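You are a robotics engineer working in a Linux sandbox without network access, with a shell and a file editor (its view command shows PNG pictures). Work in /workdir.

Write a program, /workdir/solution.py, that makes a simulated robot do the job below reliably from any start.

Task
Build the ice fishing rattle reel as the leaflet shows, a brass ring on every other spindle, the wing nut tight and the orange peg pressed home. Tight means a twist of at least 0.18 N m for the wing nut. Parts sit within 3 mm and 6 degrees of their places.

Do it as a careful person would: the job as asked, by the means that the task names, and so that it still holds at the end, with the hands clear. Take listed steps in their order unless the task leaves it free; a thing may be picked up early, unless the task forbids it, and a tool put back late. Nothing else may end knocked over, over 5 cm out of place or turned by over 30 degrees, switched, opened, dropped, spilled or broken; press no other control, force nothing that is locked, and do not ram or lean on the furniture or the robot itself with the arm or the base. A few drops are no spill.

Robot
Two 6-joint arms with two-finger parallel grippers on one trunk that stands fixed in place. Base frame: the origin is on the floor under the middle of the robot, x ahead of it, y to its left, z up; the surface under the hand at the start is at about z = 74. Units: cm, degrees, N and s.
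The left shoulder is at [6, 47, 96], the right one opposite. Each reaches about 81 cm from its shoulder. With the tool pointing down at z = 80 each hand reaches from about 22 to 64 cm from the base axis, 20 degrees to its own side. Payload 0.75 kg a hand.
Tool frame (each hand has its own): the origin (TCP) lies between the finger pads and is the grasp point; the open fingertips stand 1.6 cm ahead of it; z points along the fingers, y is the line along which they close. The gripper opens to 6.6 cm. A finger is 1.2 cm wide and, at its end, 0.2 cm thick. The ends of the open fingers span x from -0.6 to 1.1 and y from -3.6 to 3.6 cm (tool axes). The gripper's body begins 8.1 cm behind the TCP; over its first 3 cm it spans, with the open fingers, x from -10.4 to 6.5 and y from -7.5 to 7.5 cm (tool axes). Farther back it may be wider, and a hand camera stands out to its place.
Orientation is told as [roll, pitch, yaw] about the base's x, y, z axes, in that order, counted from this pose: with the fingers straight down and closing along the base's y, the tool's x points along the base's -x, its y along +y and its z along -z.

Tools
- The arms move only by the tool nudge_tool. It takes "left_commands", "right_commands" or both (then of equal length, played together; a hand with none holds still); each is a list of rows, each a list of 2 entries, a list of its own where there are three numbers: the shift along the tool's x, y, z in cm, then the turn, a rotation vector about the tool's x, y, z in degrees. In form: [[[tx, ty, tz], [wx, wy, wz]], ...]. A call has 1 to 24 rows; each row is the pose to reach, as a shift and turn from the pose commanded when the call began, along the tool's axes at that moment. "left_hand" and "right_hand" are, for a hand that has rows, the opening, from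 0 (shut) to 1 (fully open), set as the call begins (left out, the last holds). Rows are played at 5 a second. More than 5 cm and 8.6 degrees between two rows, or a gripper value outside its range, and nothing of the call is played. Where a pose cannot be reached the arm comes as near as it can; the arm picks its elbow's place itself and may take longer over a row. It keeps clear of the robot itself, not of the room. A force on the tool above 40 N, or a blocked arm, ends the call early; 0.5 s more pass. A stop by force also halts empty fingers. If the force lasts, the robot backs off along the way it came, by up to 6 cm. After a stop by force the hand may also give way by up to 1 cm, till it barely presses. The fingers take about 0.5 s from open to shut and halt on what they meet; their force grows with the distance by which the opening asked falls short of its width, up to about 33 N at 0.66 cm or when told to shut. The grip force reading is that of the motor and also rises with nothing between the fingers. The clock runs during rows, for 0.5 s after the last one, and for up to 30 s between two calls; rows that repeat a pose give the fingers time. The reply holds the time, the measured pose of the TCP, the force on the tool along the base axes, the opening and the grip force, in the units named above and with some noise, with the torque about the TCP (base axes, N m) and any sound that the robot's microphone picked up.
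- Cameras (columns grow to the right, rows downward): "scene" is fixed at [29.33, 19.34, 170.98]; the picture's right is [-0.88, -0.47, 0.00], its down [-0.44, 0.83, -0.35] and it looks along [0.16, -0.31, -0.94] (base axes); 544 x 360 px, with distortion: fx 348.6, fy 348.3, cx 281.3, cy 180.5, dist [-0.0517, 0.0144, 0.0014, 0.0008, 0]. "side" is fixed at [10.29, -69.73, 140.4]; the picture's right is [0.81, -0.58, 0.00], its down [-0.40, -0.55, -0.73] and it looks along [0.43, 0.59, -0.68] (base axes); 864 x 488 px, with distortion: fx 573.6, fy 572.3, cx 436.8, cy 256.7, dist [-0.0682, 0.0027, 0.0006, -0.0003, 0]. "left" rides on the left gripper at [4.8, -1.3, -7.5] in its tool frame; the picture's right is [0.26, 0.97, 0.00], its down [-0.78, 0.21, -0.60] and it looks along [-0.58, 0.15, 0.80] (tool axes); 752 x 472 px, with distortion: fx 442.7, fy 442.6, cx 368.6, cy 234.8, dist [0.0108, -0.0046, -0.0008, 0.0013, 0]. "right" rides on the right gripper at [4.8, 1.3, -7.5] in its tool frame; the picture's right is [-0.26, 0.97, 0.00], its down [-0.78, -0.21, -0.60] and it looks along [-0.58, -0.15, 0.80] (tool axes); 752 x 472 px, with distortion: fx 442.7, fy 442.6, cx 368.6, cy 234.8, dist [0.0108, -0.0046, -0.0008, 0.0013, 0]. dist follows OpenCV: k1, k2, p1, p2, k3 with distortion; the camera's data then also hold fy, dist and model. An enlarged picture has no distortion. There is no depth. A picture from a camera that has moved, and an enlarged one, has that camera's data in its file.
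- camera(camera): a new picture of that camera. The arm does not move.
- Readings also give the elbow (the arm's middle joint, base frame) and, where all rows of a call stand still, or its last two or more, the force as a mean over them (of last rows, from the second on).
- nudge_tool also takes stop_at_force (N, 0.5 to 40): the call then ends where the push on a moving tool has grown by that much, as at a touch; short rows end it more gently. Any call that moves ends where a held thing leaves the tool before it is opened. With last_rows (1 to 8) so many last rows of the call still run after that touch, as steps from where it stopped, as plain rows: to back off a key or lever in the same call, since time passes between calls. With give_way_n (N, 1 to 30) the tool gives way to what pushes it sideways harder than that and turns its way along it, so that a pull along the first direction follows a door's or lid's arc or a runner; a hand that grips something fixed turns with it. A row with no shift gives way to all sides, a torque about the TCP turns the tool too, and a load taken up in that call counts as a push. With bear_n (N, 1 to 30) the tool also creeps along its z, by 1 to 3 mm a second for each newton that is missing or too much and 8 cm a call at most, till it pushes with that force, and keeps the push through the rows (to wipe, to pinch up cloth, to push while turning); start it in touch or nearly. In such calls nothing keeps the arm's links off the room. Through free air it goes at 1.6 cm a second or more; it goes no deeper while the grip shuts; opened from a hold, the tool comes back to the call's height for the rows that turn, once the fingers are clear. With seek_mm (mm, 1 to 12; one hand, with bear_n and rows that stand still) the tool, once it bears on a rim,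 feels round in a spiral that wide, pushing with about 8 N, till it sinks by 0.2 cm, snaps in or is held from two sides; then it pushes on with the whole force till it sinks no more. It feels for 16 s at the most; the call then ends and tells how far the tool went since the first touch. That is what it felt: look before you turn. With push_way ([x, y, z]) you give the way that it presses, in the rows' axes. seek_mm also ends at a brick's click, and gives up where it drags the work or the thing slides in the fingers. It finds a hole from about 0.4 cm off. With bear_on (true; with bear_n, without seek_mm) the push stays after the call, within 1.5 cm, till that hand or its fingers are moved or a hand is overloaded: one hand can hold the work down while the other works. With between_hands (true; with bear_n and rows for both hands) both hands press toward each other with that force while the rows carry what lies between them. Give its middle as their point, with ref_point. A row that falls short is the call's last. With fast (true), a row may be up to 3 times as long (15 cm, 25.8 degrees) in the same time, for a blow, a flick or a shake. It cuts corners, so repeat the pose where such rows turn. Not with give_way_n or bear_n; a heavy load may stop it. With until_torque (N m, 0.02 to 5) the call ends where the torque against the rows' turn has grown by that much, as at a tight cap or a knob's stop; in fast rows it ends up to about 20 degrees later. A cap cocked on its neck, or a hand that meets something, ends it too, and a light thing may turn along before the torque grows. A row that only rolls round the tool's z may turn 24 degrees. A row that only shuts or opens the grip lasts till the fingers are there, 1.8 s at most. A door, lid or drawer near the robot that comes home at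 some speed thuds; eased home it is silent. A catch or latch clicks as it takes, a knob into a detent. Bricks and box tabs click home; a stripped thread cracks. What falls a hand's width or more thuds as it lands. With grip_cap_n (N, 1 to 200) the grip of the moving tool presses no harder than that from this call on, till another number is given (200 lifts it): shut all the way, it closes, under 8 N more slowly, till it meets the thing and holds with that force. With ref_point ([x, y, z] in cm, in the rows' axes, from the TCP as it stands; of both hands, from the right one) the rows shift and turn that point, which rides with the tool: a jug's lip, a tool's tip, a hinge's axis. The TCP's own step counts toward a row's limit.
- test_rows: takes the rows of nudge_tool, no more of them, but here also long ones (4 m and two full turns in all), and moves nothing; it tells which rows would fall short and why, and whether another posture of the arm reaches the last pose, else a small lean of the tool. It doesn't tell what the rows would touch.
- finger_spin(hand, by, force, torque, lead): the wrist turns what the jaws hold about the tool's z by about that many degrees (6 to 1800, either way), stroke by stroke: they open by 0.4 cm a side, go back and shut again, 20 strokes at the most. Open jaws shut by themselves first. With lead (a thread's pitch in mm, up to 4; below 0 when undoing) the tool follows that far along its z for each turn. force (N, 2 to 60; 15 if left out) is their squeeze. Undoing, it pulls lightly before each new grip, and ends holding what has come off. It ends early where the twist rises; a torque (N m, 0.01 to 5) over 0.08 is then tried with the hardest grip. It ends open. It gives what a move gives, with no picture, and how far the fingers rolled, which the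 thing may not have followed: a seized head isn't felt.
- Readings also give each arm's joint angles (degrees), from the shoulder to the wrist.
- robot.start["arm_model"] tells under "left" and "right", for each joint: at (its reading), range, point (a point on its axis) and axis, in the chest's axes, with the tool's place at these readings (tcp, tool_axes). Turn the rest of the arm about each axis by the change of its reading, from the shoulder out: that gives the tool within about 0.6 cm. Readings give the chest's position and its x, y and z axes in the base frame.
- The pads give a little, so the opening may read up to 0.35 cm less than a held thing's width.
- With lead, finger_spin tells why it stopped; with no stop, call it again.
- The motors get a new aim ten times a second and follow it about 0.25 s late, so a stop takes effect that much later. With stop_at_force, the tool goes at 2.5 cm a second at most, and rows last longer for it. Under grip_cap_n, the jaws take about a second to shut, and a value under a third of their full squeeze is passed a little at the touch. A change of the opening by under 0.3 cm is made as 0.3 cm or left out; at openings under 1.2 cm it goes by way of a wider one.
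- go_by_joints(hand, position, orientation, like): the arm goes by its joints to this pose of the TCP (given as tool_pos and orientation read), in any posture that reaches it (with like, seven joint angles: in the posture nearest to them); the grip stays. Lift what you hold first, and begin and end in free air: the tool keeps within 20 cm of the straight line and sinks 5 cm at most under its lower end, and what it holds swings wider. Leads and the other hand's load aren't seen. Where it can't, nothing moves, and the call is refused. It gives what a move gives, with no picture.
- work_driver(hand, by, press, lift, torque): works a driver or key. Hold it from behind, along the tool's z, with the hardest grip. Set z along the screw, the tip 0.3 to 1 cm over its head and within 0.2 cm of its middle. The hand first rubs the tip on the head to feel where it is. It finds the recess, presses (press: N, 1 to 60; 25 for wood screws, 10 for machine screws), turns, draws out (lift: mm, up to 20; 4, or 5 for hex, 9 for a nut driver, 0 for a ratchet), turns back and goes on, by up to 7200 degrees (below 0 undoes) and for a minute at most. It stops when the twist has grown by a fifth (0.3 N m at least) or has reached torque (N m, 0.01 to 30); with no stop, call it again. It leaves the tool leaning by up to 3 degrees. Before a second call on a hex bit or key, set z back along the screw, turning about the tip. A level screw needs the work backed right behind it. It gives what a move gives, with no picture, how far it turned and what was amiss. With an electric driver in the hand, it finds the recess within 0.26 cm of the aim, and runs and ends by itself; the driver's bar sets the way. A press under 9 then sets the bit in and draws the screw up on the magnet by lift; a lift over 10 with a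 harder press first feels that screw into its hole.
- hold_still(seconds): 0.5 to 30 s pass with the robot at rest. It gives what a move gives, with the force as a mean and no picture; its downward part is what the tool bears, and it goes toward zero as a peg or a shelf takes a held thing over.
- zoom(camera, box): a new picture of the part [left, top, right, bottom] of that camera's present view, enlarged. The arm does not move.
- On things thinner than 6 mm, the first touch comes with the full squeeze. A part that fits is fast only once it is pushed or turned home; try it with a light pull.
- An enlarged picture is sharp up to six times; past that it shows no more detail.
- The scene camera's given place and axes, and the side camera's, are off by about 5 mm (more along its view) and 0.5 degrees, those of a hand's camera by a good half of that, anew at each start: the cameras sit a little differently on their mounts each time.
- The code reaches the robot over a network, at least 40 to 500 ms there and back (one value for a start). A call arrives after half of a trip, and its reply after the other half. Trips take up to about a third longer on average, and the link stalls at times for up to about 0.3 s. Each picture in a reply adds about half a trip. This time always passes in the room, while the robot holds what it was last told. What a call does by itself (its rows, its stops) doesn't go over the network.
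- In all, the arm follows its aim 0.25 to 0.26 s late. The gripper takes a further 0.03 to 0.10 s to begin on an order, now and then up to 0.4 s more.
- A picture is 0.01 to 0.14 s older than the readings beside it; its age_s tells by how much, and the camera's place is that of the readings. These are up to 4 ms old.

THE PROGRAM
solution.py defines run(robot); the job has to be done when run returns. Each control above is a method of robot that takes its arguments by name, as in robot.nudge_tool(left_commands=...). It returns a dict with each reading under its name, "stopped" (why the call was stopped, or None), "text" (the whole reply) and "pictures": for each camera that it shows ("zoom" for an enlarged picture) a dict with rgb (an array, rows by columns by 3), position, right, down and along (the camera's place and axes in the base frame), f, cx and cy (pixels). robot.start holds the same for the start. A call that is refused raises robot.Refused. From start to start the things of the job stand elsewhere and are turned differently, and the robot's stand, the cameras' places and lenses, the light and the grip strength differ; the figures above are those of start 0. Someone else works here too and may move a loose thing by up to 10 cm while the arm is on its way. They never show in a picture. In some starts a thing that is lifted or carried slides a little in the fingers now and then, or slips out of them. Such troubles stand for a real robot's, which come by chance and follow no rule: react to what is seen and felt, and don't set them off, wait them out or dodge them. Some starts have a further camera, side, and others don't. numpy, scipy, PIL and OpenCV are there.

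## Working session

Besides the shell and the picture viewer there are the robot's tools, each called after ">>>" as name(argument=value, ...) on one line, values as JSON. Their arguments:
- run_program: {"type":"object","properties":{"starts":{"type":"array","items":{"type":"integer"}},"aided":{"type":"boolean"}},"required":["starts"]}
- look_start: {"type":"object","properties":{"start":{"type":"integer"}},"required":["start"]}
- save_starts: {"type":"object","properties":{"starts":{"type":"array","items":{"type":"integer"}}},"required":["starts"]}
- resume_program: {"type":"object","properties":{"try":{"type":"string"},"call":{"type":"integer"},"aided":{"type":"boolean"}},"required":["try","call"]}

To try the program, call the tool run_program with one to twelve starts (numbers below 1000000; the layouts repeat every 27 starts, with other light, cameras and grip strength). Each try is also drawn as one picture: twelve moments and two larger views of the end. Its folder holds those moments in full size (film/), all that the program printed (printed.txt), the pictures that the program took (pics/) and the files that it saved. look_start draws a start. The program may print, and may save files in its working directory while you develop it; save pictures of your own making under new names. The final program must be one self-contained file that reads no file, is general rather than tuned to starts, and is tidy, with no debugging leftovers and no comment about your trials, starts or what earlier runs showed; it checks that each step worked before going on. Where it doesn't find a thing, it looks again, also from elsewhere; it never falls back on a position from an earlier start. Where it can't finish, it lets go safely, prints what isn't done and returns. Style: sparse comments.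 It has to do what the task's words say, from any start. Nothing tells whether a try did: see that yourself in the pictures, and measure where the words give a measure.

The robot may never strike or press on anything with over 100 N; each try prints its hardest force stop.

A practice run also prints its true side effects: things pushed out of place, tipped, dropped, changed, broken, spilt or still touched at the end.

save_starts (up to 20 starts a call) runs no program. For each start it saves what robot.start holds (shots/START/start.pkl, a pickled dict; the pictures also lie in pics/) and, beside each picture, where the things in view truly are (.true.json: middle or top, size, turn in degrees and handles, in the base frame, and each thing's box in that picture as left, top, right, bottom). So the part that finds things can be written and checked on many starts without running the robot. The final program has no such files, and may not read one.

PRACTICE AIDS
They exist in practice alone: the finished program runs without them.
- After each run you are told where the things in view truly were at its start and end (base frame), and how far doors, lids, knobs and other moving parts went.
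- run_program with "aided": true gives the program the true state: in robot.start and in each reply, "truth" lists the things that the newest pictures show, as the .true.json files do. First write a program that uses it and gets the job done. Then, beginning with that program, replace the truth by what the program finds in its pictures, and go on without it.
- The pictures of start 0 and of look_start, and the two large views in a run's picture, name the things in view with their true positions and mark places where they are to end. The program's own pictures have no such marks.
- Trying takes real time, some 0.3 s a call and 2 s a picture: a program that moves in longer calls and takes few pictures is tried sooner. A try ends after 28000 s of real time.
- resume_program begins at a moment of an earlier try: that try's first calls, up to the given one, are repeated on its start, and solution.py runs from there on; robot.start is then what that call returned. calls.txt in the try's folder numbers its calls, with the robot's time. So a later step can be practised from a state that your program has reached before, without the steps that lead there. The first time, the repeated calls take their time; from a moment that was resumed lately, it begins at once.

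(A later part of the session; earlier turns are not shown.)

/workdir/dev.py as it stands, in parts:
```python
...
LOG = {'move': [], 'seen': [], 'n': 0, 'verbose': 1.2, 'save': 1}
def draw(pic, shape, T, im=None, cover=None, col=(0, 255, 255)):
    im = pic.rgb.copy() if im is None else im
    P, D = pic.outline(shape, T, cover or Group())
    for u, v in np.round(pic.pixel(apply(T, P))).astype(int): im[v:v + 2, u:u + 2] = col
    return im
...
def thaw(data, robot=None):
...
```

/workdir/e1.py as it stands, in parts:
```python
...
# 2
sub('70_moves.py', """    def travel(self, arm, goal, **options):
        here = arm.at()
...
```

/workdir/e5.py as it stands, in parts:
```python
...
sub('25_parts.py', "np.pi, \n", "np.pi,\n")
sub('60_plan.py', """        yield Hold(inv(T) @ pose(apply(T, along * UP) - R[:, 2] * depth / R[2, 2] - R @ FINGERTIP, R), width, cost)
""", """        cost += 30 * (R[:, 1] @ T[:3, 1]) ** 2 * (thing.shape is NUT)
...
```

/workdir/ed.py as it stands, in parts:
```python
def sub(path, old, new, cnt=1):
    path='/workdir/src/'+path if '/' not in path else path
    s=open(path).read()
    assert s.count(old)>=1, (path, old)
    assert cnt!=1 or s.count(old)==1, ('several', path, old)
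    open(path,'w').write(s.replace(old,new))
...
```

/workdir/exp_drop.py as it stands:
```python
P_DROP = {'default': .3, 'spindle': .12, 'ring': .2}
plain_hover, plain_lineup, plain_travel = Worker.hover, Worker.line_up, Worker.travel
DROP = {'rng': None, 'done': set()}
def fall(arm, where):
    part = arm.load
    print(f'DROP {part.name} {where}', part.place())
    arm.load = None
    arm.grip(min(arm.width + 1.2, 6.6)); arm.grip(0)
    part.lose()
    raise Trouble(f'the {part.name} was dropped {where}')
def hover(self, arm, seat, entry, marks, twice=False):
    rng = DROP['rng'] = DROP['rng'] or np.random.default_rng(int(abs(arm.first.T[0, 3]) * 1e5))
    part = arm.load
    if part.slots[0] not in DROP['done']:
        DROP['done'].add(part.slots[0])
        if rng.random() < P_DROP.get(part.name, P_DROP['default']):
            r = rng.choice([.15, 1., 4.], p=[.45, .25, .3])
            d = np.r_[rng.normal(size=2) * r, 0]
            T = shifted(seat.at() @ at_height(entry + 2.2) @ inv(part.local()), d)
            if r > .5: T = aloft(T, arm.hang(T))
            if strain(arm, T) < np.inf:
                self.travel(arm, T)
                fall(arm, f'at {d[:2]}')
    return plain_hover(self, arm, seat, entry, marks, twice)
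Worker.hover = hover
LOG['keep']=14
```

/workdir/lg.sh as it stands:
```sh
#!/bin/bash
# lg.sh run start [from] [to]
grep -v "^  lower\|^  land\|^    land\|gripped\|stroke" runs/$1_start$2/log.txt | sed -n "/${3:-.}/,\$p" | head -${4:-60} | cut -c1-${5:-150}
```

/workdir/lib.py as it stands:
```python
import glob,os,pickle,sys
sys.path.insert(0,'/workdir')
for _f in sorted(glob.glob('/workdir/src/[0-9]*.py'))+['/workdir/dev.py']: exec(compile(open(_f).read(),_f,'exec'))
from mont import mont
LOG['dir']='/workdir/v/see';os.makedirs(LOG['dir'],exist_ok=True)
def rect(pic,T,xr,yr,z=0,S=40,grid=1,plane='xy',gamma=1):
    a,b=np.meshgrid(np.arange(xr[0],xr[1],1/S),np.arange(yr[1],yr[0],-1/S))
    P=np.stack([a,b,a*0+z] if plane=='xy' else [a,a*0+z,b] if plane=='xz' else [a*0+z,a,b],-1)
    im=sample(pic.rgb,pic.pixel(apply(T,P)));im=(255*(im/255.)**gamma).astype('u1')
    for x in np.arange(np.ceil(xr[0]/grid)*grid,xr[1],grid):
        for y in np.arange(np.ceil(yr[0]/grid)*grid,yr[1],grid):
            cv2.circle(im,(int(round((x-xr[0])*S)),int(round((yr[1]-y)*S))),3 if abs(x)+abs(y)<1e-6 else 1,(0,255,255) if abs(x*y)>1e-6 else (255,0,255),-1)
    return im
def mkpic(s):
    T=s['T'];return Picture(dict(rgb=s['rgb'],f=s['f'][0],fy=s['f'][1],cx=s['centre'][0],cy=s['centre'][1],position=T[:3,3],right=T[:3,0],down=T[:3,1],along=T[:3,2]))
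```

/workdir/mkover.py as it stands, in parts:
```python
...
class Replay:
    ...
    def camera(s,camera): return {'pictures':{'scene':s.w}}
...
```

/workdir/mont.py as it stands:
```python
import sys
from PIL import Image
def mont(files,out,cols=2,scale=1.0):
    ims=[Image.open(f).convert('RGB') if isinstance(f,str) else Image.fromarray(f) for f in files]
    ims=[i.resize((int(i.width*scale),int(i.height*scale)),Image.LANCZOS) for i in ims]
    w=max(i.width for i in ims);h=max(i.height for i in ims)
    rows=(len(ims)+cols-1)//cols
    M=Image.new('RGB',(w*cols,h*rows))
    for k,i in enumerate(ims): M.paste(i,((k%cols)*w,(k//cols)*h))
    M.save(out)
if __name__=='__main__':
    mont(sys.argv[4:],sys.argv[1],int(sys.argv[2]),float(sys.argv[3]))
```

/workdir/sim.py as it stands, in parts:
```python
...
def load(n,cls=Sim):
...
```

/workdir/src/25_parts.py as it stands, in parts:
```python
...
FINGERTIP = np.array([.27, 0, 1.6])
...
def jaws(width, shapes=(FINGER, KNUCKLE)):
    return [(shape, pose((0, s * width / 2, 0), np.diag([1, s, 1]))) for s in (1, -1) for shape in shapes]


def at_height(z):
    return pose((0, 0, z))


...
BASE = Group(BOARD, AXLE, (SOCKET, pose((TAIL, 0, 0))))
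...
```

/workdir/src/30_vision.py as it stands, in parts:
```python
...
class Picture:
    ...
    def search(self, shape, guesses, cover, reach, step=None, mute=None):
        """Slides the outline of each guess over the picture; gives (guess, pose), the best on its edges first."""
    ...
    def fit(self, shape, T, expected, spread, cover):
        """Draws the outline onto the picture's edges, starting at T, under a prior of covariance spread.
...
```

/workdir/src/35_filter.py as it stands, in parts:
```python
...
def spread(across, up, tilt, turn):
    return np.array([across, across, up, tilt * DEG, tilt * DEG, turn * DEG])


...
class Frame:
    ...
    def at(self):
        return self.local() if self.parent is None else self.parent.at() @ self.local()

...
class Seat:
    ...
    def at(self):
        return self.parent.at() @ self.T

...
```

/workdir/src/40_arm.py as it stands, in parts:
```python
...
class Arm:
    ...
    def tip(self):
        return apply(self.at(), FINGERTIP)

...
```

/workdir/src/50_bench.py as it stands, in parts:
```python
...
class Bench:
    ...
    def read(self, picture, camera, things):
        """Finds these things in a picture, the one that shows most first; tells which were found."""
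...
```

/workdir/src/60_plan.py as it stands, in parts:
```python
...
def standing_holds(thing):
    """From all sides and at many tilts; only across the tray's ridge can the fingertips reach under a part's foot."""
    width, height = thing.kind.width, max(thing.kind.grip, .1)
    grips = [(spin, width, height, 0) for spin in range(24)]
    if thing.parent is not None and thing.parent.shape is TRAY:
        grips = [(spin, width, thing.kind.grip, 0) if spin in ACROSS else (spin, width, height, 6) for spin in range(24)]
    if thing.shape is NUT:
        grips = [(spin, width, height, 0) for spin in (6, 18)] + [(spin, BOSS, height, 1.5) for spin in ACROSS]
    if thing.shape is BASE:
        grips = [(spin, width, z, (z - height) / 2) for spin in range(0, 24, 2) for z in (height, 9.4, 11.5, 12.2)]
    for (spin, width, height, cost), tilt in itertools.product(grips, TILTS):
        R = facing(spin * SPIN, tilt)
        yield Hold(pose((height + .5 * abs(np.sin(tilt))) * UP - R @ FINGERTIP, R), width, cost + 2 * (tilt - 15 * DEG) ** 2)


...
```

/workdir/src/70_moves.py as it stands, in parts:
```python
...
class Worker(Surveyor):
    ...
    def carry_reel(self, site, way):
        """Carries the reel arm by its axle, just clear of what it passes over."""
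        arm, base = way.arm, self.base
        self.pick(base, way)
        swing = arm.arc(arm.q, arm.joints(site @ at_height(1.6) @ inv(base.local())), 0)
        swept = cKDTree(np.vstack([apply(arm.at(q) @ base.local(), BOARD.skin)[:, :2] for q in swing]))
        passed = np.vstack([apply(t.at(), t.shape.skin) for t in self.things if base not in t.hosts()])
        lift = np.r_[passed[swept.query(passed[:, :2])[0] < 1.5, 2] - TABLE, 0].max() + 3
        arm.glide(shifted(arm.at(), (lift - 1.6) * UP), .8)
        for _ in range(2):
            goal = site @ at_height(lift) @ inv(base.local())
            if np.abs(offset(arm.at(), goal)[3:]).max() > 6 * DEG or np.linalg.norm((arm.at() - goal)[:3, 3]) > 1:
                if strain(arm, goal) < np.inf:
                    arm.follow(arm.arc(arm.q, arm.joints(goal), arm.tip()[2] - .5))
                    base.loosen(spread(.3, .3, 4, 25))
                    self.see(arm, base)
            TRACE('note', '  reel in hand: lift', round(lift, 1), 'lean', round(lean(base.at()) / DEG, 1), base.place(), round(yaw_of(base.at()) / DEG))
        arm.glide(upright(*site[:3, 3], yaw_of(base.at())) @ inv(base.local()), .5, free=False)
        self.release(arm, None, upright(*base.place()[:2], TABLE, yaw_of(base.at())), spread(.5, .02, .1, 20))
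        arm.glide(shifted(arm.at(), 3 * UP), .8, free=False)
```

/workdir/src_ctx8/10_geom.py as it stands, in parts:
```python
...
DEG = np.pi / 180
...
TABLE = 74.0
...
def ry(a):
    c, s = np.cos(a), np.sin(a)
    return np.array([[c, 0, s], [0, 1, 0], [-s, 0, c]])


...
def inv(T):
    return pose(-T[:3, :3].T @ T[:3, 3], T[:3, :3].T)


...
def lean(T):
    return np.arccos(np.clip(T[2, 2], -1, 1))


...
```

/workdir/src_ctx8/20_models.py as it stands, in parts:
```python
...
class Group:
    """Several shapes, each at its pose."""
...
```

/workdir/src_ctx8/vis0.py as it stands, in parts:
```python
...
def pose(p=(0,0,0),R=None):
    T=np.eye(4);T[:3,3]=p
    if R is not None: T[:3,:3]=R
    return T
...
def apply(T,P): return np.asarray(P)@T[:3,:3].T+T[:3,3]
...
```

```bash
cd /workdir && ./lg.sh 049 404 . 50 170; python mont.py v/a.jpg 4 .5 runs/049_start404/see00[5-9].jpg runs/049_start404/see01[0-6].jpg
```

```text
== call 4 t 8 pic 2 survey
STOCK lost: []
== call 13 t 8 pic 2 calibrate
== call 22 t 50 pic 6 settle_reel
SITE [ 35.45 -15.  ] -76 from [53.99 17.26] -91 cost 6.2 tried 12
  reel in hand: lift 6.2 lean 4.1 [ 35.2  -14.12  79.34] -60
  reel in hand: lift 6.2 lean 4.7 [ 35.12 -13.98  79.97] -79
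  [10] MISS reel arm share 0.35 odd 0.7
  [10] MISS reel arm share 0.37 odd 1.3
  [11] MISS reel arm share 0.19 odd 2.1
  [11] MISS reel arm share 0.21 odd 0.8
the reel arm is not where it was put; looking again
== call 40 t 104 pic 11 survey
  [-] MISS reel arm share 0.52 odd 1.3
  [-] MISS rack share 0.13 odd 1.2
  [-] MISS tray share 0.01 odd 0.0
  [-] MISS spacer share 0.00 odd 0.0
  [-] seen reel arm share 0.53 odd 0.1 [-0.01  0.   -0.02] [-0.01  0.01  0.97]
STOCK lost: ['tray', 'washer', 'collar']
  [12] MISS reel arm share 0.36 odd 4.1
  [12] MISS reel arm share 0.23 odd 3.5
  [13] MISS reel arm share 0.20 odd 0.6
  [13] MISS reel arm share 0.10 odd 5.9
  [14] MISS tray share 0.03 odd 5.2
  [14] MISS tray share 0.00 odd 0.0
  [15] MISS tray share 0.10 odd 16.2
  [15] MISS tray share 0.01 odd 1.4
the reel arm is not to be seen; looking again
== call 85 t 204 pic 15 survey
  [-] seen reel arm share 0.53 odd 0.0 [-0.02 -0.    0.01] [ 0.01 -0.    1.02]
STOCK lost: ['tray', 'washer', 'collar']
== call 147 t 318 pic 15 settle_reel
SITE [ 35.7  -15.14] -82 from [ 35.7  -15.14] -82 cost 2.8 tried 1
== call 147 t 318 pic 15 audit
== call 147 t 318 pic 15 mount spacer
MOUNT spacer (47,-24) r tilt 20 w 2.2+1.4 hc 0.0 drop 3 cost 1.9
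  [17] MISS reel arm share 0.20 odd 5.8
  [17] MISS reel arm share 0.13 odd 12.0
  doubt spacer 0.238 [np.False_]
  [18] MISS reel arm share 0.31 odd 2.8
  [18] MISS reel arm share 0.26 odd 2.4
the reel is not where it was; looking again
== call 157 t 346 pic 18 survey
SHIFT spacer (36,-15) r tilt 20 w 2.1+1.4 hc 0.0 drop 0 cost 0.4 to [ 47.45 -38.  ] standing
  [-] MISS reel arm share 0.45 odd 0.0
STOCK lost: ['reel arm', 'tray', 'washer', 'collar']
  [20] MISS reel arm share 0.35 odd 3.4
  [20] MISS reel arm share 0.28 odd 1.4
  [21] MISS reel arm share 0.19 odd 0.8
  [21] MISS reel arm share 0.20 odd 1.8
```

View /workdir/v/a.jpg

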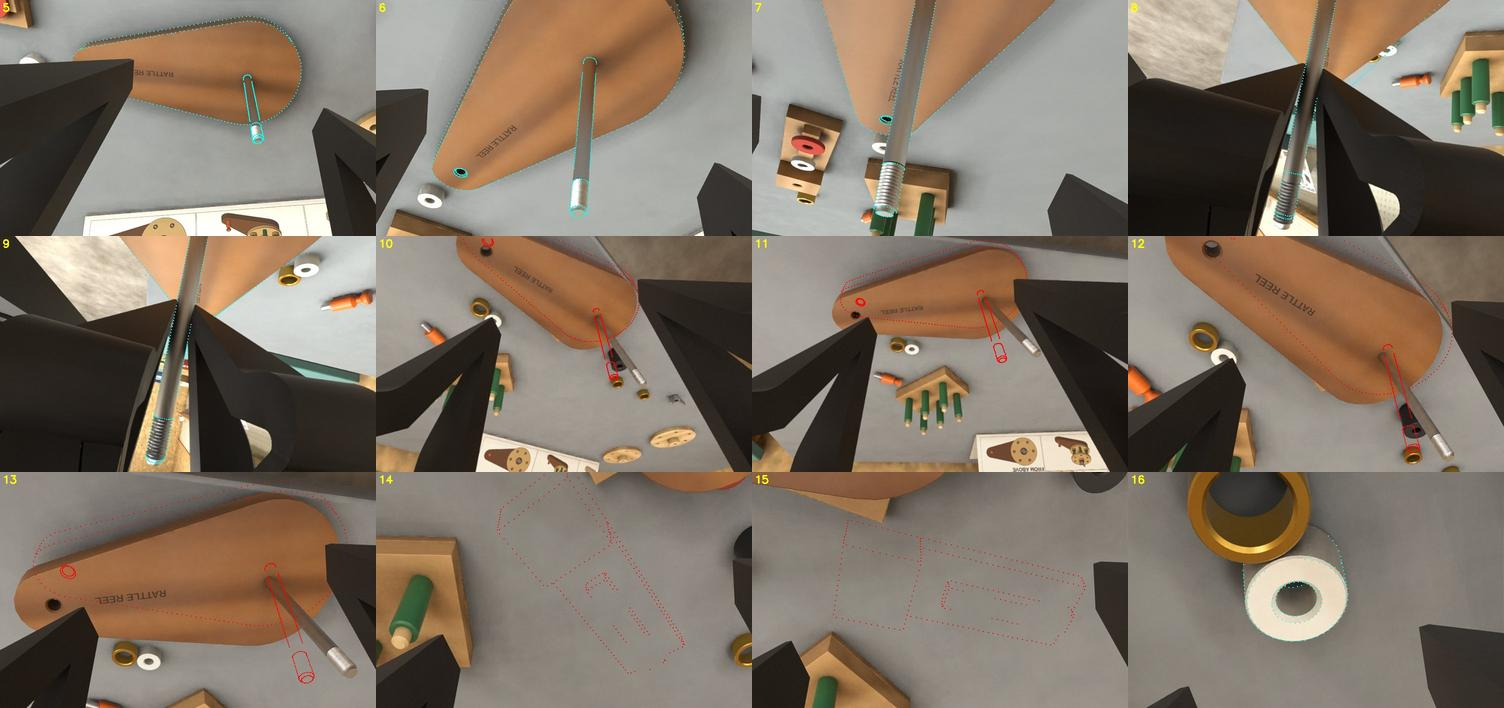

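```bash
cd /workdir && sed -n '24,38p' runs/049_start404/calls.txt | cut -c1-200; sed -n '1,14p' runs/049_start404/log.txt; ls runs/049_start404/film; cat > t6.py <<'E'
from lib import *
L=pickle.load(open('runs/049_start404/LOG.pkl','rb'))
n,_,b=thaw(open('runs/049_start404/ck_22.pkl','rb').read())
for m in L['move'][6:16]:
    arm=b.arms[m['side']=='right']
    T=arm.at(m['q']); print(m['side'],m['t'],m['n'],apply(T,FINGERTIP),T[:3,2],T[:3,1],m['q']/DEG)
E
python t6.py; python mont.py v/a.jpg 2 .9 runs/049_start404/over[12].jpg
```

```text
24 61.7 s zoom
25 64.7 s nudge_tool
26 66.0 s nudge_tool
27 67.6 s nudge_tool
28 69.5 s nudge_tool
29 73.1 s nudge_tool
30 73.1 s camera
31 77.5 s nudge_tool
32 77.6 s camera
33 83.3 s nudge_tool
34 84.5 s nudge_tool
35 86.5 s nudge_tool
36 91.8 s nudge_tool
37 96.6 s nudge_tool
38 96.7 s camera
== call 4 t 8 pic 2 survey
STOCK lost: []
== call 13 t 8 pic 2 calibrate
== call 22 t 50 pic 6 settle_reel
SITE [ 35.45 -15.  ] -76 from [53.99 17.26] -91 cost 6.2 tried 12
  land [-0.03  0.02 -0.03]
  gripped reel arm 0.7 [-0.01  0.04  0.03]
  reel in hand: lift 6.2 lean 4.1 [ 35.2  -14.12  79.34] -60
  reel in hand: lift 6.2 lean 4.7 [ 35.12 -13.98  79.97] -79
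  [10] MISS reel arm share 0.35 odd 0.7
  [10] MISS reel arm share 0.37 odd 1.3
  [11] MISS reel arm share 0.19 odd 2.1
  [11] MISS reel arm share 0.21 odd 0.8
the reel arm is not where it was put; looking again
00_0s.png
01_73s.png
02_146s.png
03_212s.png
04_328s.png
05_479s.png
06_696s.png
07_907s.png
08_1103s.png
09_1254s.png
10_1431s.png
11_1730s.png
left 49.7 15 [48.18 23.75 91.42] [ 0.19 -0.29 -0.94] [0.88 0.48 0.02] [-23.6   17.12  94.58 -16.16  52.17  43.29]
left 61.7 12 [54.11 23.17 87.44] [-0.01 -0.66 -0.75] [ 1.   -0.01 -0.  ] [-11.07  36.22  78.97 -47.89  64.42  98.68]
left 64.7 10 [53.95 17.22 80.87] [-0.01 -0.66 -0.75] [ 1.   -0.01 -0.01] [-17.6   45.2   76.32 -51.75  56.08  99.52]
left 67.6 4 [53.97 17.4  81.87] [-0.01 -0.65 -0.76] [ 1.   -0.01 -0.01] [-17.53  44.02  76.2  -50.6   56.92  97.78]
left 69.5 6 [53.69 17.63 85.55] [-0.02 -0.65 -0.76] [ 1.   -0.01 -0.02] [-17.52  40.09  75.42 -47.7   60.55  92.77]
left 73.1 14 [ 35.23 -14.74  86.45] [ 0.16 -0.63 -0.76] [ 0.97  0.25 -0.01] [-61.24  48.39  57.96 -18.29  35.62  22.66]
left 77.5 7 [ 35.17 -14.93  86.69] [-0.02 -0.69 -0.72] [ 1.   -0.02 -0.02] [-57.29  51.08  53.95 -37.61  42.65  51.45]
left 83.3 15 [ 35.72 -15.85  82.86] [-0.   -0.77 -0.64] [ 1.   -0.02  0.02] [-56.78  54.48  58.48 -53.35  32.92  69.41]
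left 86.5 6 [ 35.5  -15.37  83.94] [-0.01 -0.75 -0.66] [ 1.   -0.02  0.01] [-56.75  52.81  58.68 -49.48  35.    64.99]
left 91.8 23 [ 25.55  51.84 100.52] [ 0.  0. -1.] [-0.35  0.94 -0.  ] [ 14.61 -28.49 123.76  -1.9   84.57  -7.72]
```

View /workdir/v/a.jpg

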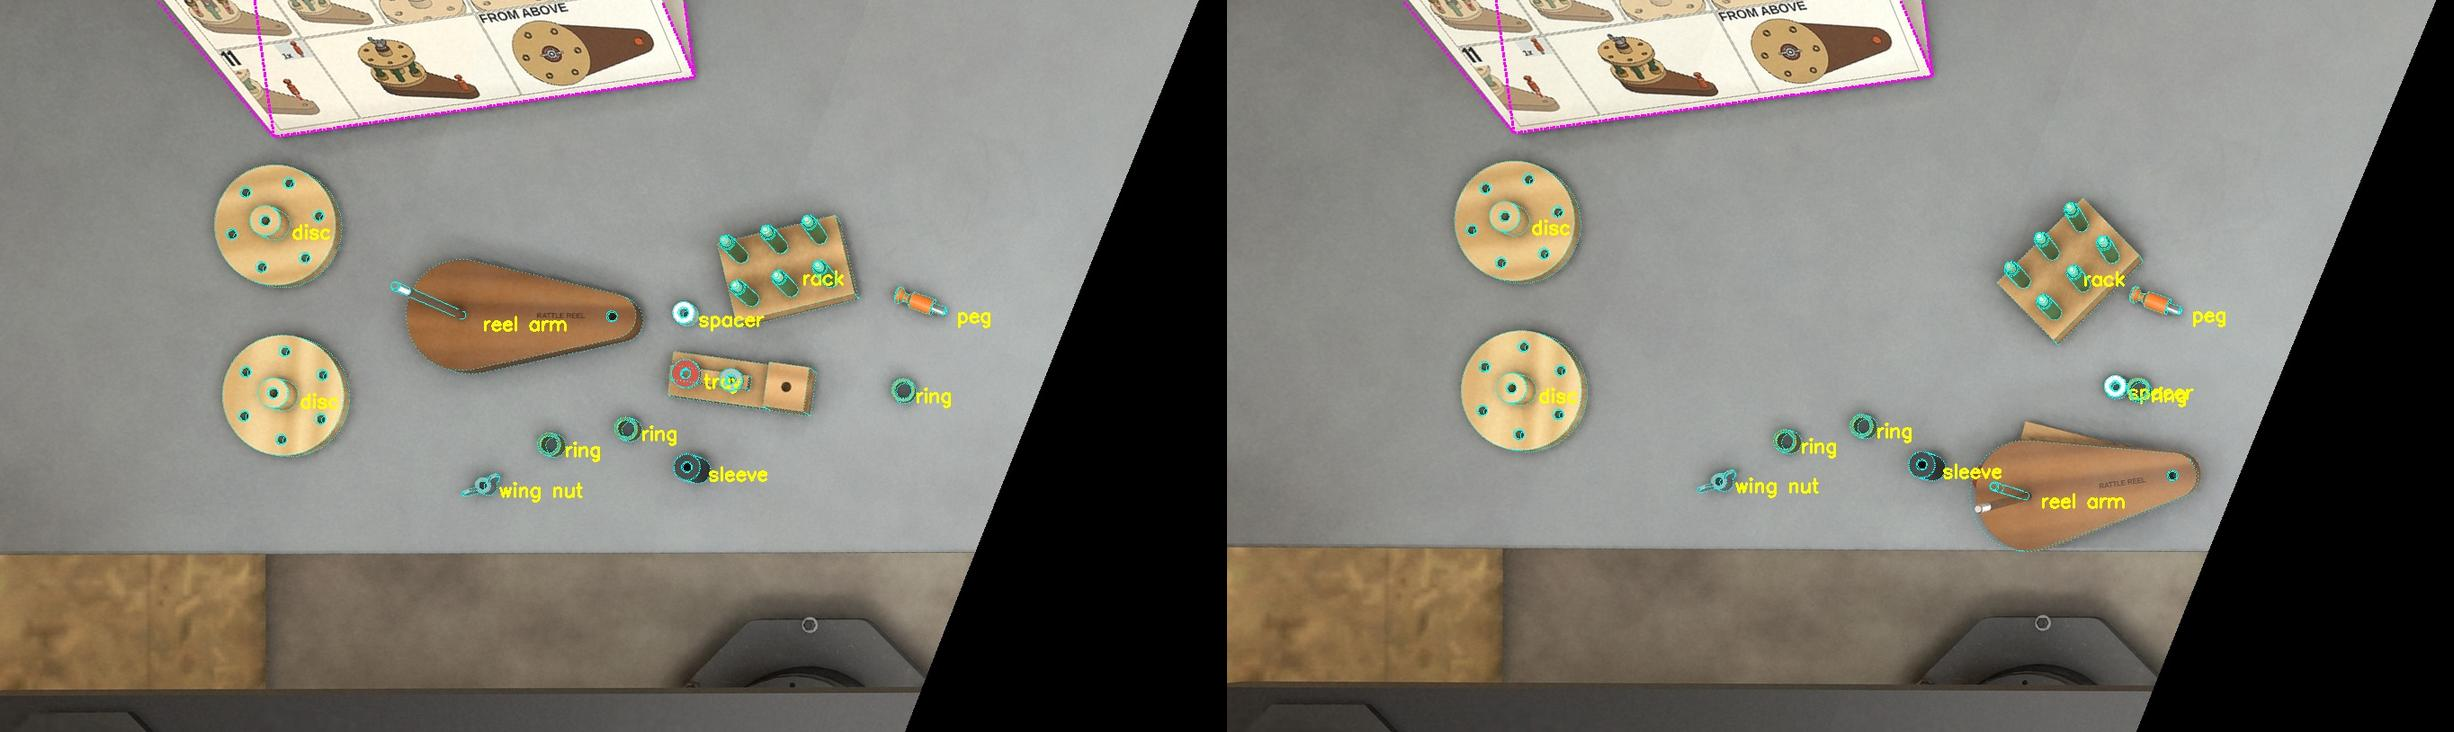

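```bash
cd /workdir && python -c "
import cv2
im=cv2.imread('runs/049_start404/film/01_73s.png');print(im.shape);cv2.imwrite('v/a.jpg',im)"; ls runs/049_start404/pics | sed -n '1,60p' | tr '\n' ' '
```

```text
(400, 640, 3)
000_left.json 000_left.png 000_right.json 000_right.png 000_scene.json 000_scene.png 000_side.json 000_side.png 006_scene.json 006_scene.png 007_zoom.json 007_zoom.png 008_zoom.json 008_zoom.png 009_zoom.json 009_zoom.png 010_zoom.json 010_zoom.png 011_zoom.json 011_zoom.png 012_zoom.json 012_zoom.png 013_zoom.json 013_zoom.png 014_zoom.json 014_zoom.png 017_zoom.json 017_zoom.png 019_zoom.json 019_zoom.png 023_zoom.json 023_zoom.png 026_zoom.json 026_zoom.png 029_zoom.json 029_zoom.png 037_left.json 037_left.png 039_left.json 039_left.png 047_right.json 047_right.png 050_right.json 050_right.png 054_scene.json 054_scene.png 055_zoom.json 055_zoom.png 056_zoom.json 056_zoom.png 057_zoom.json 057_zoom.png 058_zoom.json 058_zoom.png 059_zoom.json 059_zoom.png 060_zoom.json 060_zoom.png 061_zoom.json 061_zoom.png 
```

View /workdir/v/a.jpg

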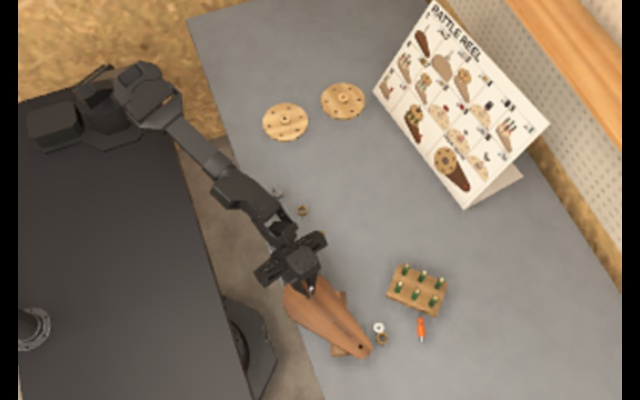

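```bash
cd /workdir && cat > t7.py <<'E'
from lib import *
L=pickle.load(open('runs/049_start404/LOG.pkl','rb'))
n,_,b=thaw(open('runs/049_start404/ck_22.pkl','rb').read())
arm=b.arms[0]; ims=[]
for s in L['seen']:
    if s['n'] in (8,9):
        f={8:'037',9:'039'}[s['n']]
        d=json.load(open(f'runs/049_start404/pics/{f}_left.json')); d['rgb']=cv2.imread(f'runs/049_start404/pics/{f}_left.png')[...,::-1]
        pic=Picture(d); arm.q=s['q']; arm.width=.7; cam=arm.camera.at(); print(s['n'],s['share'],s['odd'],s['miss'])
        cover=Group(*[(sh,inv(cam)@arm.at()@T) for sh,T in jaws(.7)])
        res=[]
        for a in range(-30,31,5):
          for dz in (-1,0,1):
            G=s['T']@at_height(6.5)@pose(R=ry(a*DEG))@at_height(-6.5+dz)
            for k,G in pic.search(BASE,[G],cover,40)[:1]:
                for _ in range(3): G,_,sh=pic.fit(BASE,G,G,np.diag(spread(.5,.5,8,8)**2),cover)
                res.append((sh,a,dz,G))
        res.sort(key=lambda r:-r[0])
        for sh,a,dz,G in res[:4]: W=cam@G; print('  %.2f'%sh,a,dz,W[:3,3],'lean %.0f'%(lean(W)/DEG),'tail',apply(W,[17,0,0]))
        ims.append(draw(pic,BASE,res[0][3],None,cover))
cv2.imwrite('v/a.jpg',np.hstack(ims)[...,::-1])
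E
python t7.py
```

```text
8 0.7012987012987013 2.9762497063626268 [-0.39  0.23 -0.18  0.02  0.05 -0.02]
  0.91 -5 1 [ 34.88 -13.51  79.86] lean 8 tail [ 42.4  -28.59  77.58]
  0.91 0 1 [ 34.88 -13.51  79.86] lean 8 tail [ 42.4  -28.59  77.58]
  0.91 5 1 [ 34.88 -13.51  79.86] lean 8 tail [ 42.4  -28.59  77.58]
  0.91 10 0 [ 34.88 -13.51  79.86] lean 8 tail [ 42.4  -28.59  77.58]
9 0.897119341563786 7.188308056550515 [-0.66  0.08  0.38  0.01  0.07 -0.02]
  0.89 0 0 [ 35.03 -13.96  80.06] lean 5 tail [ 38.27 -30.59  78.65]
  0.88 0 1 [ 35.02 -13.81  80.1 ] lean 5 tail [ 38.24 -30.45  78.7 ]
  0.88 5 0 [ 35.03 -13.96  80.06] lean 5 tail [ 38.27 -30.58  78.65]
  0.88 -5 0 [ 35.05 -14.11  79.99] lean 5 tail [ 38.3  -30.74  78.63]
```

View /workdir/v/a.jpg

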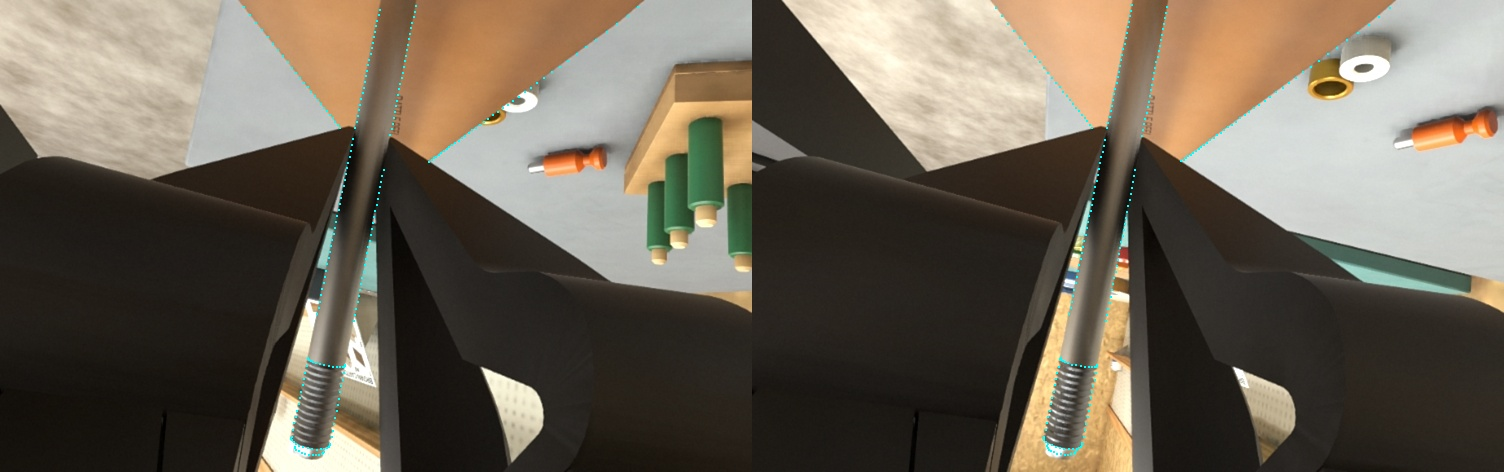

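```bash
cd /workdir && cat > t8.py <<'E'
from lib import *
import re
for d in sorted(glob.glob('runs/04[4-9]_start*')):
    try: txt=open(d+'/log.txt').read()
    except: continue
    m=re.findall(r'reel in hand: lift (\S+) lean (\S+) \[(.*?)\] ?(\S*)',txt)
    if not m: continue
    L=pickle.load(open(d+'/LOG.pkl','rb'))
    held=[s for s in L['seen'] if s['name']=='reel arm' and s['held']]
    if not held: print(d,m,'no sight'); continue
    s=held[0]; T=s['mount']@s['T']   # reel in tool frame
    G=inv(T); tip=apply(G,FINGERTIP)
    site=re.findall(r'SITE (.*?) cost',txt)[0]
    print(d[5:],'grip z %.1f'%tip[2],'y^tail %.0f'%(np.arccos(abs(G[0,1]))/DEG),'tool z in reel',G[:3,2],'lift',m[0][0],'lean',m[0][1],'z',m[0][2].split()[2],'share %.2f'%s['share'],site)
E
python t8.py
```

```text
044_start300 grip z 6.9 y^tail 58 tool z in reel [ 0.19  0.12 -0.97] lift 3.0 lean 3.7 z 76.78 share 0.78 [32.27  6.  ] -88 from [34.39 13.49] -88
044_start301 grip z 6.5 y^tail 15 tool z in reel [ 0.1   0.33 -0.94] lift 4.1 lean 1.0 z 77.52 share 0.87 [41.36  8.  ] -108 from [56.57 19.46] -123
runs/044_start302 [('3.0', '0.6', '32.41  7.23 76.61', '')] no sight
044_start304 grip z 7.1 y^tail 77 tool z in reel [ 0.27  0.06 -0.96] lift 3.0 lean 6.9 z 76.51 share 0.67 [35.36  6.  ] -65 from [44.64 18.83] -65
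044_start305 grip z 6.4 y^tail 58 tool z in reel [ 0.18  0.11 -0.98] lift 3.0 lean 2.7 z 76.47 share 0.89 [36.09  5.  ] -45 from [40.38 11.09] -90
044_start306 grip z 6.9 y^tail 38 tool z in reel [ 0.16 -0.18 -0.97] lift 3.0 lean 4.6 z 76.17 share 0.83 [27.82  0.  ] 3 from [48.4  15.33] -72
044_start307 grip z 6.7 y^tail 31 tool z in reel [-0.09 -0.18 -0.98] lift 3.0 lean 2.2 z 77.01 share 0.73 [28.09 -3.  ] 18 from [46.33 10.52] 108
044_start308 grip z 6.7 y^tail 30 tool z in reel [ 0.1   0.16 -0.98] lift 3.0 lean 1.7 z 76.76 share 0.74 [39.18  8.  ] -106 from [43.04 29.98] -91
048_start309 grip z 6.2 y^tail 32 tool z in reel [ 0.09  0.13 -0.99] lift 3.0 lean 0.2 z 76.56 share 0.89 [27.64  2.  ] -15 from [36.64 -6.43] 90
048_start311 grip z 7.1 y^tail 88 tool z in reel [ 0.6  -0.02 -0.8 ] lift 4.6 lean 2.6 z 77.81 share 0.70 [39.36 -5.  ] -24 from [50.71 -5.66] 96
048_start312 grip z 6.6 y^tail 1 tool z in reel [ 0.02  0.56 -0.83] lift 3.0 lean 0.9 z 76.35 share 0.83 [41.09 -7.  ] -143 from [52.43  1.16] -143
048_start313 grip z 6.7 y^tail 55 tool z in reel [ 0.19  0.13 -0.97] lift 3.0 lean 4.1 z 76.6 share 0.88 [27.18 -8.  ] 33 from [ 47.17 -11.93] 93
048_start314 grip z 6.8 y^tail 59 tool z in reel [ 0.31 -0.17 -0.94] lift 3.0 lean 1.5 z 76.28 share 0.84 [28.82  1.  ] -9 from [45.36  0.22] -9
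049_start400 grip z 6.9 y^tail 0 tool z in reel [ 0.01 -0.46 -0.89] lift 3.0 lean 1.2 z 76.4 share 0.89 [40.82 -6.  ] 123 from [ 58.73 -12.58] 123
runs/049_start401 [('5.8', '1.2', '39.3   6.28 79.12', '-92'), ('5.8', '1.2', '39.3   6.28 79.12', '-92')] no sight
049_start402 grip z 6.2 y^tail 41 tool z in reel [-0.28  0.3  -0.91] lift 4.6 lean 3.4 z 79.16 share 0.68 [27.55  6.  ] 90 from [53.24  7.2 ] 180
049_start403 grip z 6.7 y^tail 20 tool z in reel [ 0.06 -0.16 -0.99] lift 3.0 lean 0.4 z 76.37 share 0.75 [39.45 -7.  ] 104 from [40.24 -7.16] 89
049_start404 grip z 7.3 y^tail 75 tool z in reel [ 0.67 -0.19 -0.71] lift 6.2 lean 4.1 z 79.34 share 0.70 [ 35.45 -15.  ] -76 from [53.99 17.26] -91
049_start405 grip z 6.7 y^tail 30 tool z in reel [-0.17  0.3  -0.94] lift 4.9 lean 1.6 z 78.17 share 0.82 [31.91  6.  ] -37 from [46.68 -3.64] -82
```

```bash
cd /workdir && cat > e6.py <<'E'
from ed import *
sub('60_plan.py', """        grips = [(spin, width, z, (z - height) / 2) for spin in range(0, 24, 2) for z in (height, 9.4, 11.5, 12.2)]
""", """        grips = [(spin + k, width, z, (z - height) / 2 + .5 * k * k) for spin in (6, 18) for k in range(-2, 3)
                 for z in (height, 9.4, 11.5, 12.2)]
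""")
sub('60_plan.py', """    \"\"\"From all sides and at many tilts; only across the tray's ridge can the fingertips reach under a part's foot.\"\"\"
""", """    \"\"\"From all sides and at many tilts.

    Only across the tray's ridge can the fingertips reach under a part's foot, and only between fingers that close
    along its tail does the reel arm hang level.
    \"\"\"
""")
sub('70_moves.py', "- TABLE, 0].max() + 3", "- TABLE, 0].max() + 4")
E
PYTHONPATH=/workdir python e6.py; ./lg.sh 049 402 "mount disc" 62 150 | grep -v "^== call.*audit"; python mont.py v/a.jpg 4 .5 runs/049_start402/see02[0-9].jpg runs/049_start402/see03[01].jpg
```

```text
== call 71 t 173 pic 15 mount disc
MOUNT disc (54,28) l tilt 20 w 3.0+1.4 hc 0.0 drop 1.2 cost 0.7
  doubt disc 0.101 [np.False_]
  doubt far 0.111
  enter disc 0 -0.09
  seated disc [-0.02  0.    0.01] 0.1
== call 89 t 216 pic 19 mount sleeve
MOUNT sleeve (41,17) l tilt 10 w 2.6+1.4 hc 0.0 drop 0.1 cost 0.1
  doubt sleeve 0.041 [np.True_, np.True_]
  enter sleeve 0 -0.13
  seated sleeve [ 0.    0.01 -0.03] 0.0
== call 104 t 245 pic 22 mount spindle
MOUNT spindle (49,-14) r tilt 20 w 1.4+1.4 hc 0.0 drop 0 cost 0.9
DROP spindle at [0.18 0.02] [26.85 10.86 80.37]
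the spindle was dropped at [0.18 0.02]; looking again
== call 113 t 269 pic 23 survey
STOCK lost: ['spindle']
  [24] MISS disc share 0.62 odd 0.0
  [24] MISS spindle share 0.11 odd 4.5
  [24] MISS spindle share 0.11 odd 1.0
  [24] MISS spindle share 0.22 odd 13.4
  [24] MISS spindle share 0.49 odd 4.9
  [24] MISS spindle share 0.33 odd 1.7
  [24] MISS spindle share 0.13 odd 2.2
  [24] MISS spindle share 0.13 odd 5.5
  [24] MISS spindle share 0.03 odd 0.4
  [24] MISS spindle share 0.08 odd 0.5
  [24] MISS spindle share 0.16 odd 1.0
  [24] MISS spindle share 0.11 odd 0.4
  [24] MISS spindle share 0.13 odd 1.1
  [24] MISS spindle share 0.09 odd 4.6
  [24] MISS spindle share 0.10 odd 0.6
  [24] MISS spindle share 0.05 odd 0.0
  [24] MISS spindle share 0.06 odd 0.0
  [24] MISS spindle share 0.09 odd 0.1
  [24] MISS spindle share 0.09 odd 0.1
  [24] MISS spindle share 0.14 odd 0.1
  [24] MISS spindle share 0.12 odd 0.9
  [24] MISS spindle share 0.08 odd 1.8
  [24] MISS spindle share 0.25 odd 3.1
  [24] MISS spindle share 0.25 odd 0.5
  [24] MISS spindle share 0.16 odd 0.4
  [24] MISS spindle share 0.10 odd 0.4
  [24] MISS spindle share 0.13 odd 0.4
  [24] MISS spindle share 0.05 odd 1.2
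  [24] MISS spindle share 0.02 odd 0.6
  [24] MISS spindle share 0.15 odd 5.6
  [24] MISS spindle share 0.13 odd 1.8
  [24] MISS spindle share 0.12 odd 1.9
  [24] MISS spindle share 0.13 odd 1.2
  [24] MISS spindle share 0.13 odd 0.2
  [24] MISS spindle share 0.09 odd 0.2
  [24] MISS spindle share 0.21 odd 7.5
  [24] MISS spindle share 0.20 odd 2.2
  [24] MISS spindle share 0.05 odd 0.0
  [24] MISS spindle share 0.09 odd 1.8
  [24] MISS spindle share 0.14 odd 0.9
  [24] MISS spindle share 0.11 odd 0.6
  [24] MISS spindle share 0.24 odd 1.8
  [24] MISS spindle share 0.25 odd 1.3
  [24] MISS spindle share 0.23 odd 3.2
  [24] MISS spindle share 0.09 odd 1.9
```

View /workdir/v/a.jpg

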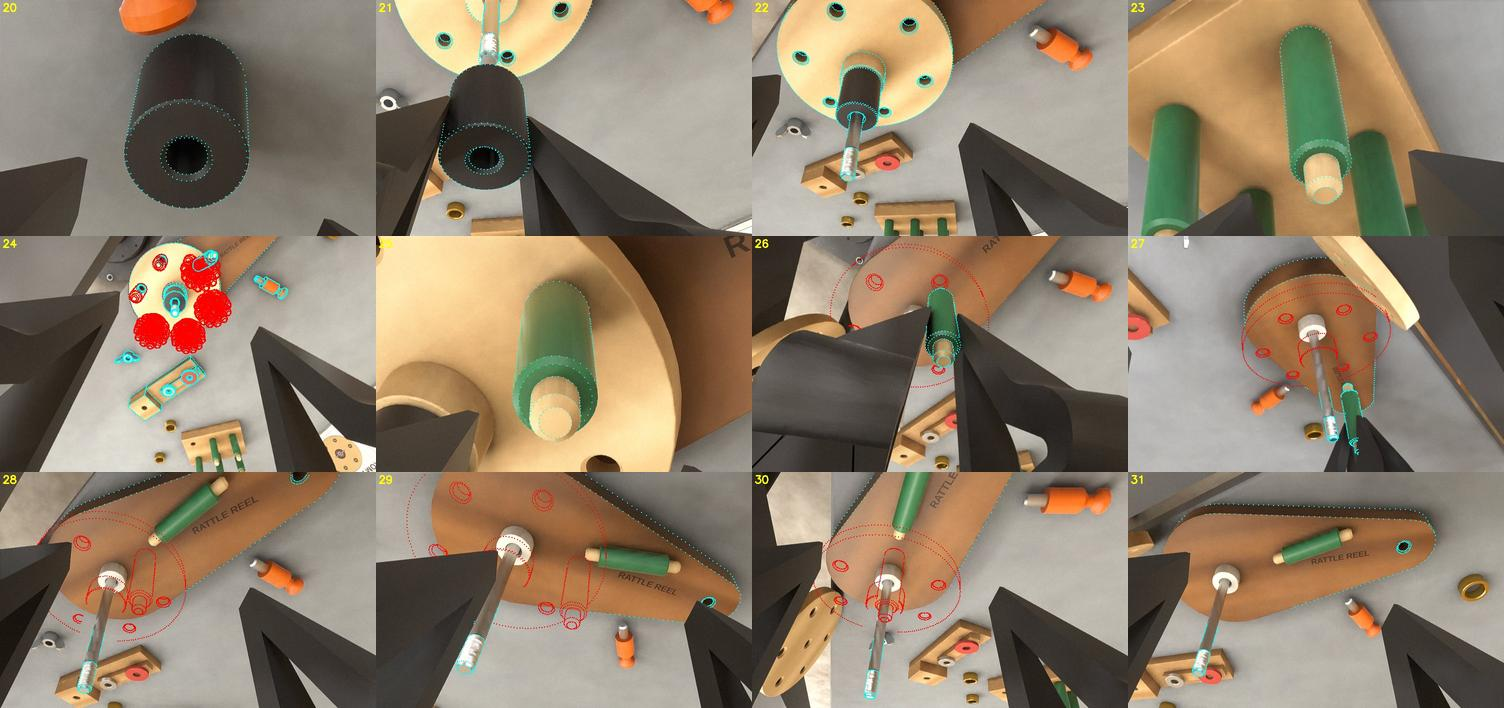

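```bash
cd /workdir && cat > lg.sh <<'E'
#!/bin/bash
# lg.sh run start [from] [lines] [width]
grep -v "^  lower\|^  land\|^    land\|gripped\|stroke\|MISS spindle share 0.[0-3]\|== call.* audit" runs/$1_start$2/log.txt | sed -n "/${3:-.}/,\$p" | head -${4:-60} | cut -c1-${5:-150}
E
./lg.sh 049 403 "mount disc" 24 150; echo; ./lg.sh 049 405 "mount disc" 30 150; python mont.py v/a.jpg 1 .65 $(ls runs/049_start403/hunt*.jpg | head -1) $(ls runs/049_start405/hunt*.jpg | head -1)
```

```text
== call 98 t 262 pic 24 mount disc
MOUNT disc (35,26) l tilt 28 w 3.0+1.4 hc 0.1 drop 0.6 cost 1.0
DROP disc at [0.45 1.61] [39.1  -5.14 89.03]
the disc was dropped at [0.45 1.61]; looking again
== call 109 t 291 pic 25 survey
STOCK lost: ['disc']
  [27] MISS reel arm share 0.50 odd 1.4
  [27] seen reel arm share 0.55 odd 0.4 [-0.   -0.05  0.05] [-0.04  0.02  0.02]
  [29] FOUND lean 170 disc 0.77 [43.51  5.65 75.67] 170 0.33 [39.47  5.17 75.87] 172
== call 125 t 324 pic 29 clear
the fallen disc cannot be reached; looking again
== call 125 t 324 pic 29 survey
STOCK lost: []
== call 137 t 372 pic 30 clear
the fallen disc cannot be reached; looking again
== call 137 t 372 pic 30 survey
STOCK lost: []
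== call 148 t 390 pic 31 clear
the fallen disc cannot be reached; looking again
== call 148 t 390 pic 31 survey
STOCK lost: []
== call 159 t 407 pic 32 clear
the fallen disc cannot be reached; looking again
== call 159 t 407 pic 32 survey

== call 66 t 166 pic 14 mount disc
MOUNT disc (46,22) l tilt 20 w 3.0+1.4 hc 0.0 drop 1.2 cost 0.7
DROP disc at [-2.64  3.74] [29.27  9.41 89.25]
the disc was dropped at [-2.64  3.74]; looking again
== call 75 t 190 pic 15 survey
STOCK lost: ['disc']
  [16] MISS reel arm share 0.55 odd 0.1
  [16] seen reel arm share 0.55 odd 0.1 [-0.04  0.02 -0.02] [ 0.02  0.08 -0.08]
  [16] MISS spacer share 0.11 odd 0.2
  [16] MISS spacer share 0.09 odd 0.0
  [16] MISS disc share 0.13 odd 0.1
  [17] MISS reel arm share 0.59 odd 0.1
  [17] seen reel arm share 0.58 odd 0.6 [0.07 0.03 0.06] [ 0.04 -0.07 -0.03]
  [17] MISS spacer share 0.02 odd 0.2
  [17] MISS spacer share 0.01 odd 0.0
  [17] MISS disc share 0.15 odd 0.1
  [18] MISS reel arm share 0.61 odd 0.1
  [18] seen reel arm share 0.62 odd 0.6 [-0.04 -0.08  0.02] [-0.06  0.01 -0.04]
  [18] MISS spacer share 0.00 odd 0.0
  [18] MISS spacer share 0.00 odd 0.0
  [18] MISS disc share 0.14 odd 0.2
  [19] FOUND lean 122 disc 0.75 [29.62  8.2  79.06] 122 0.24 [33.65  9.12 83.1 ] 102
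== call 94 t 225 pic 19 clear
the fallen disc cannot be reached; looking again
== call 94 t 225 pic 19 survey
STOCK lost: []
== call 108 t 273 pic 20 clear
the fallen disc cannot be reached; looking again
== call 108 t 273 pic 20 survey
STOCK lost: []
```

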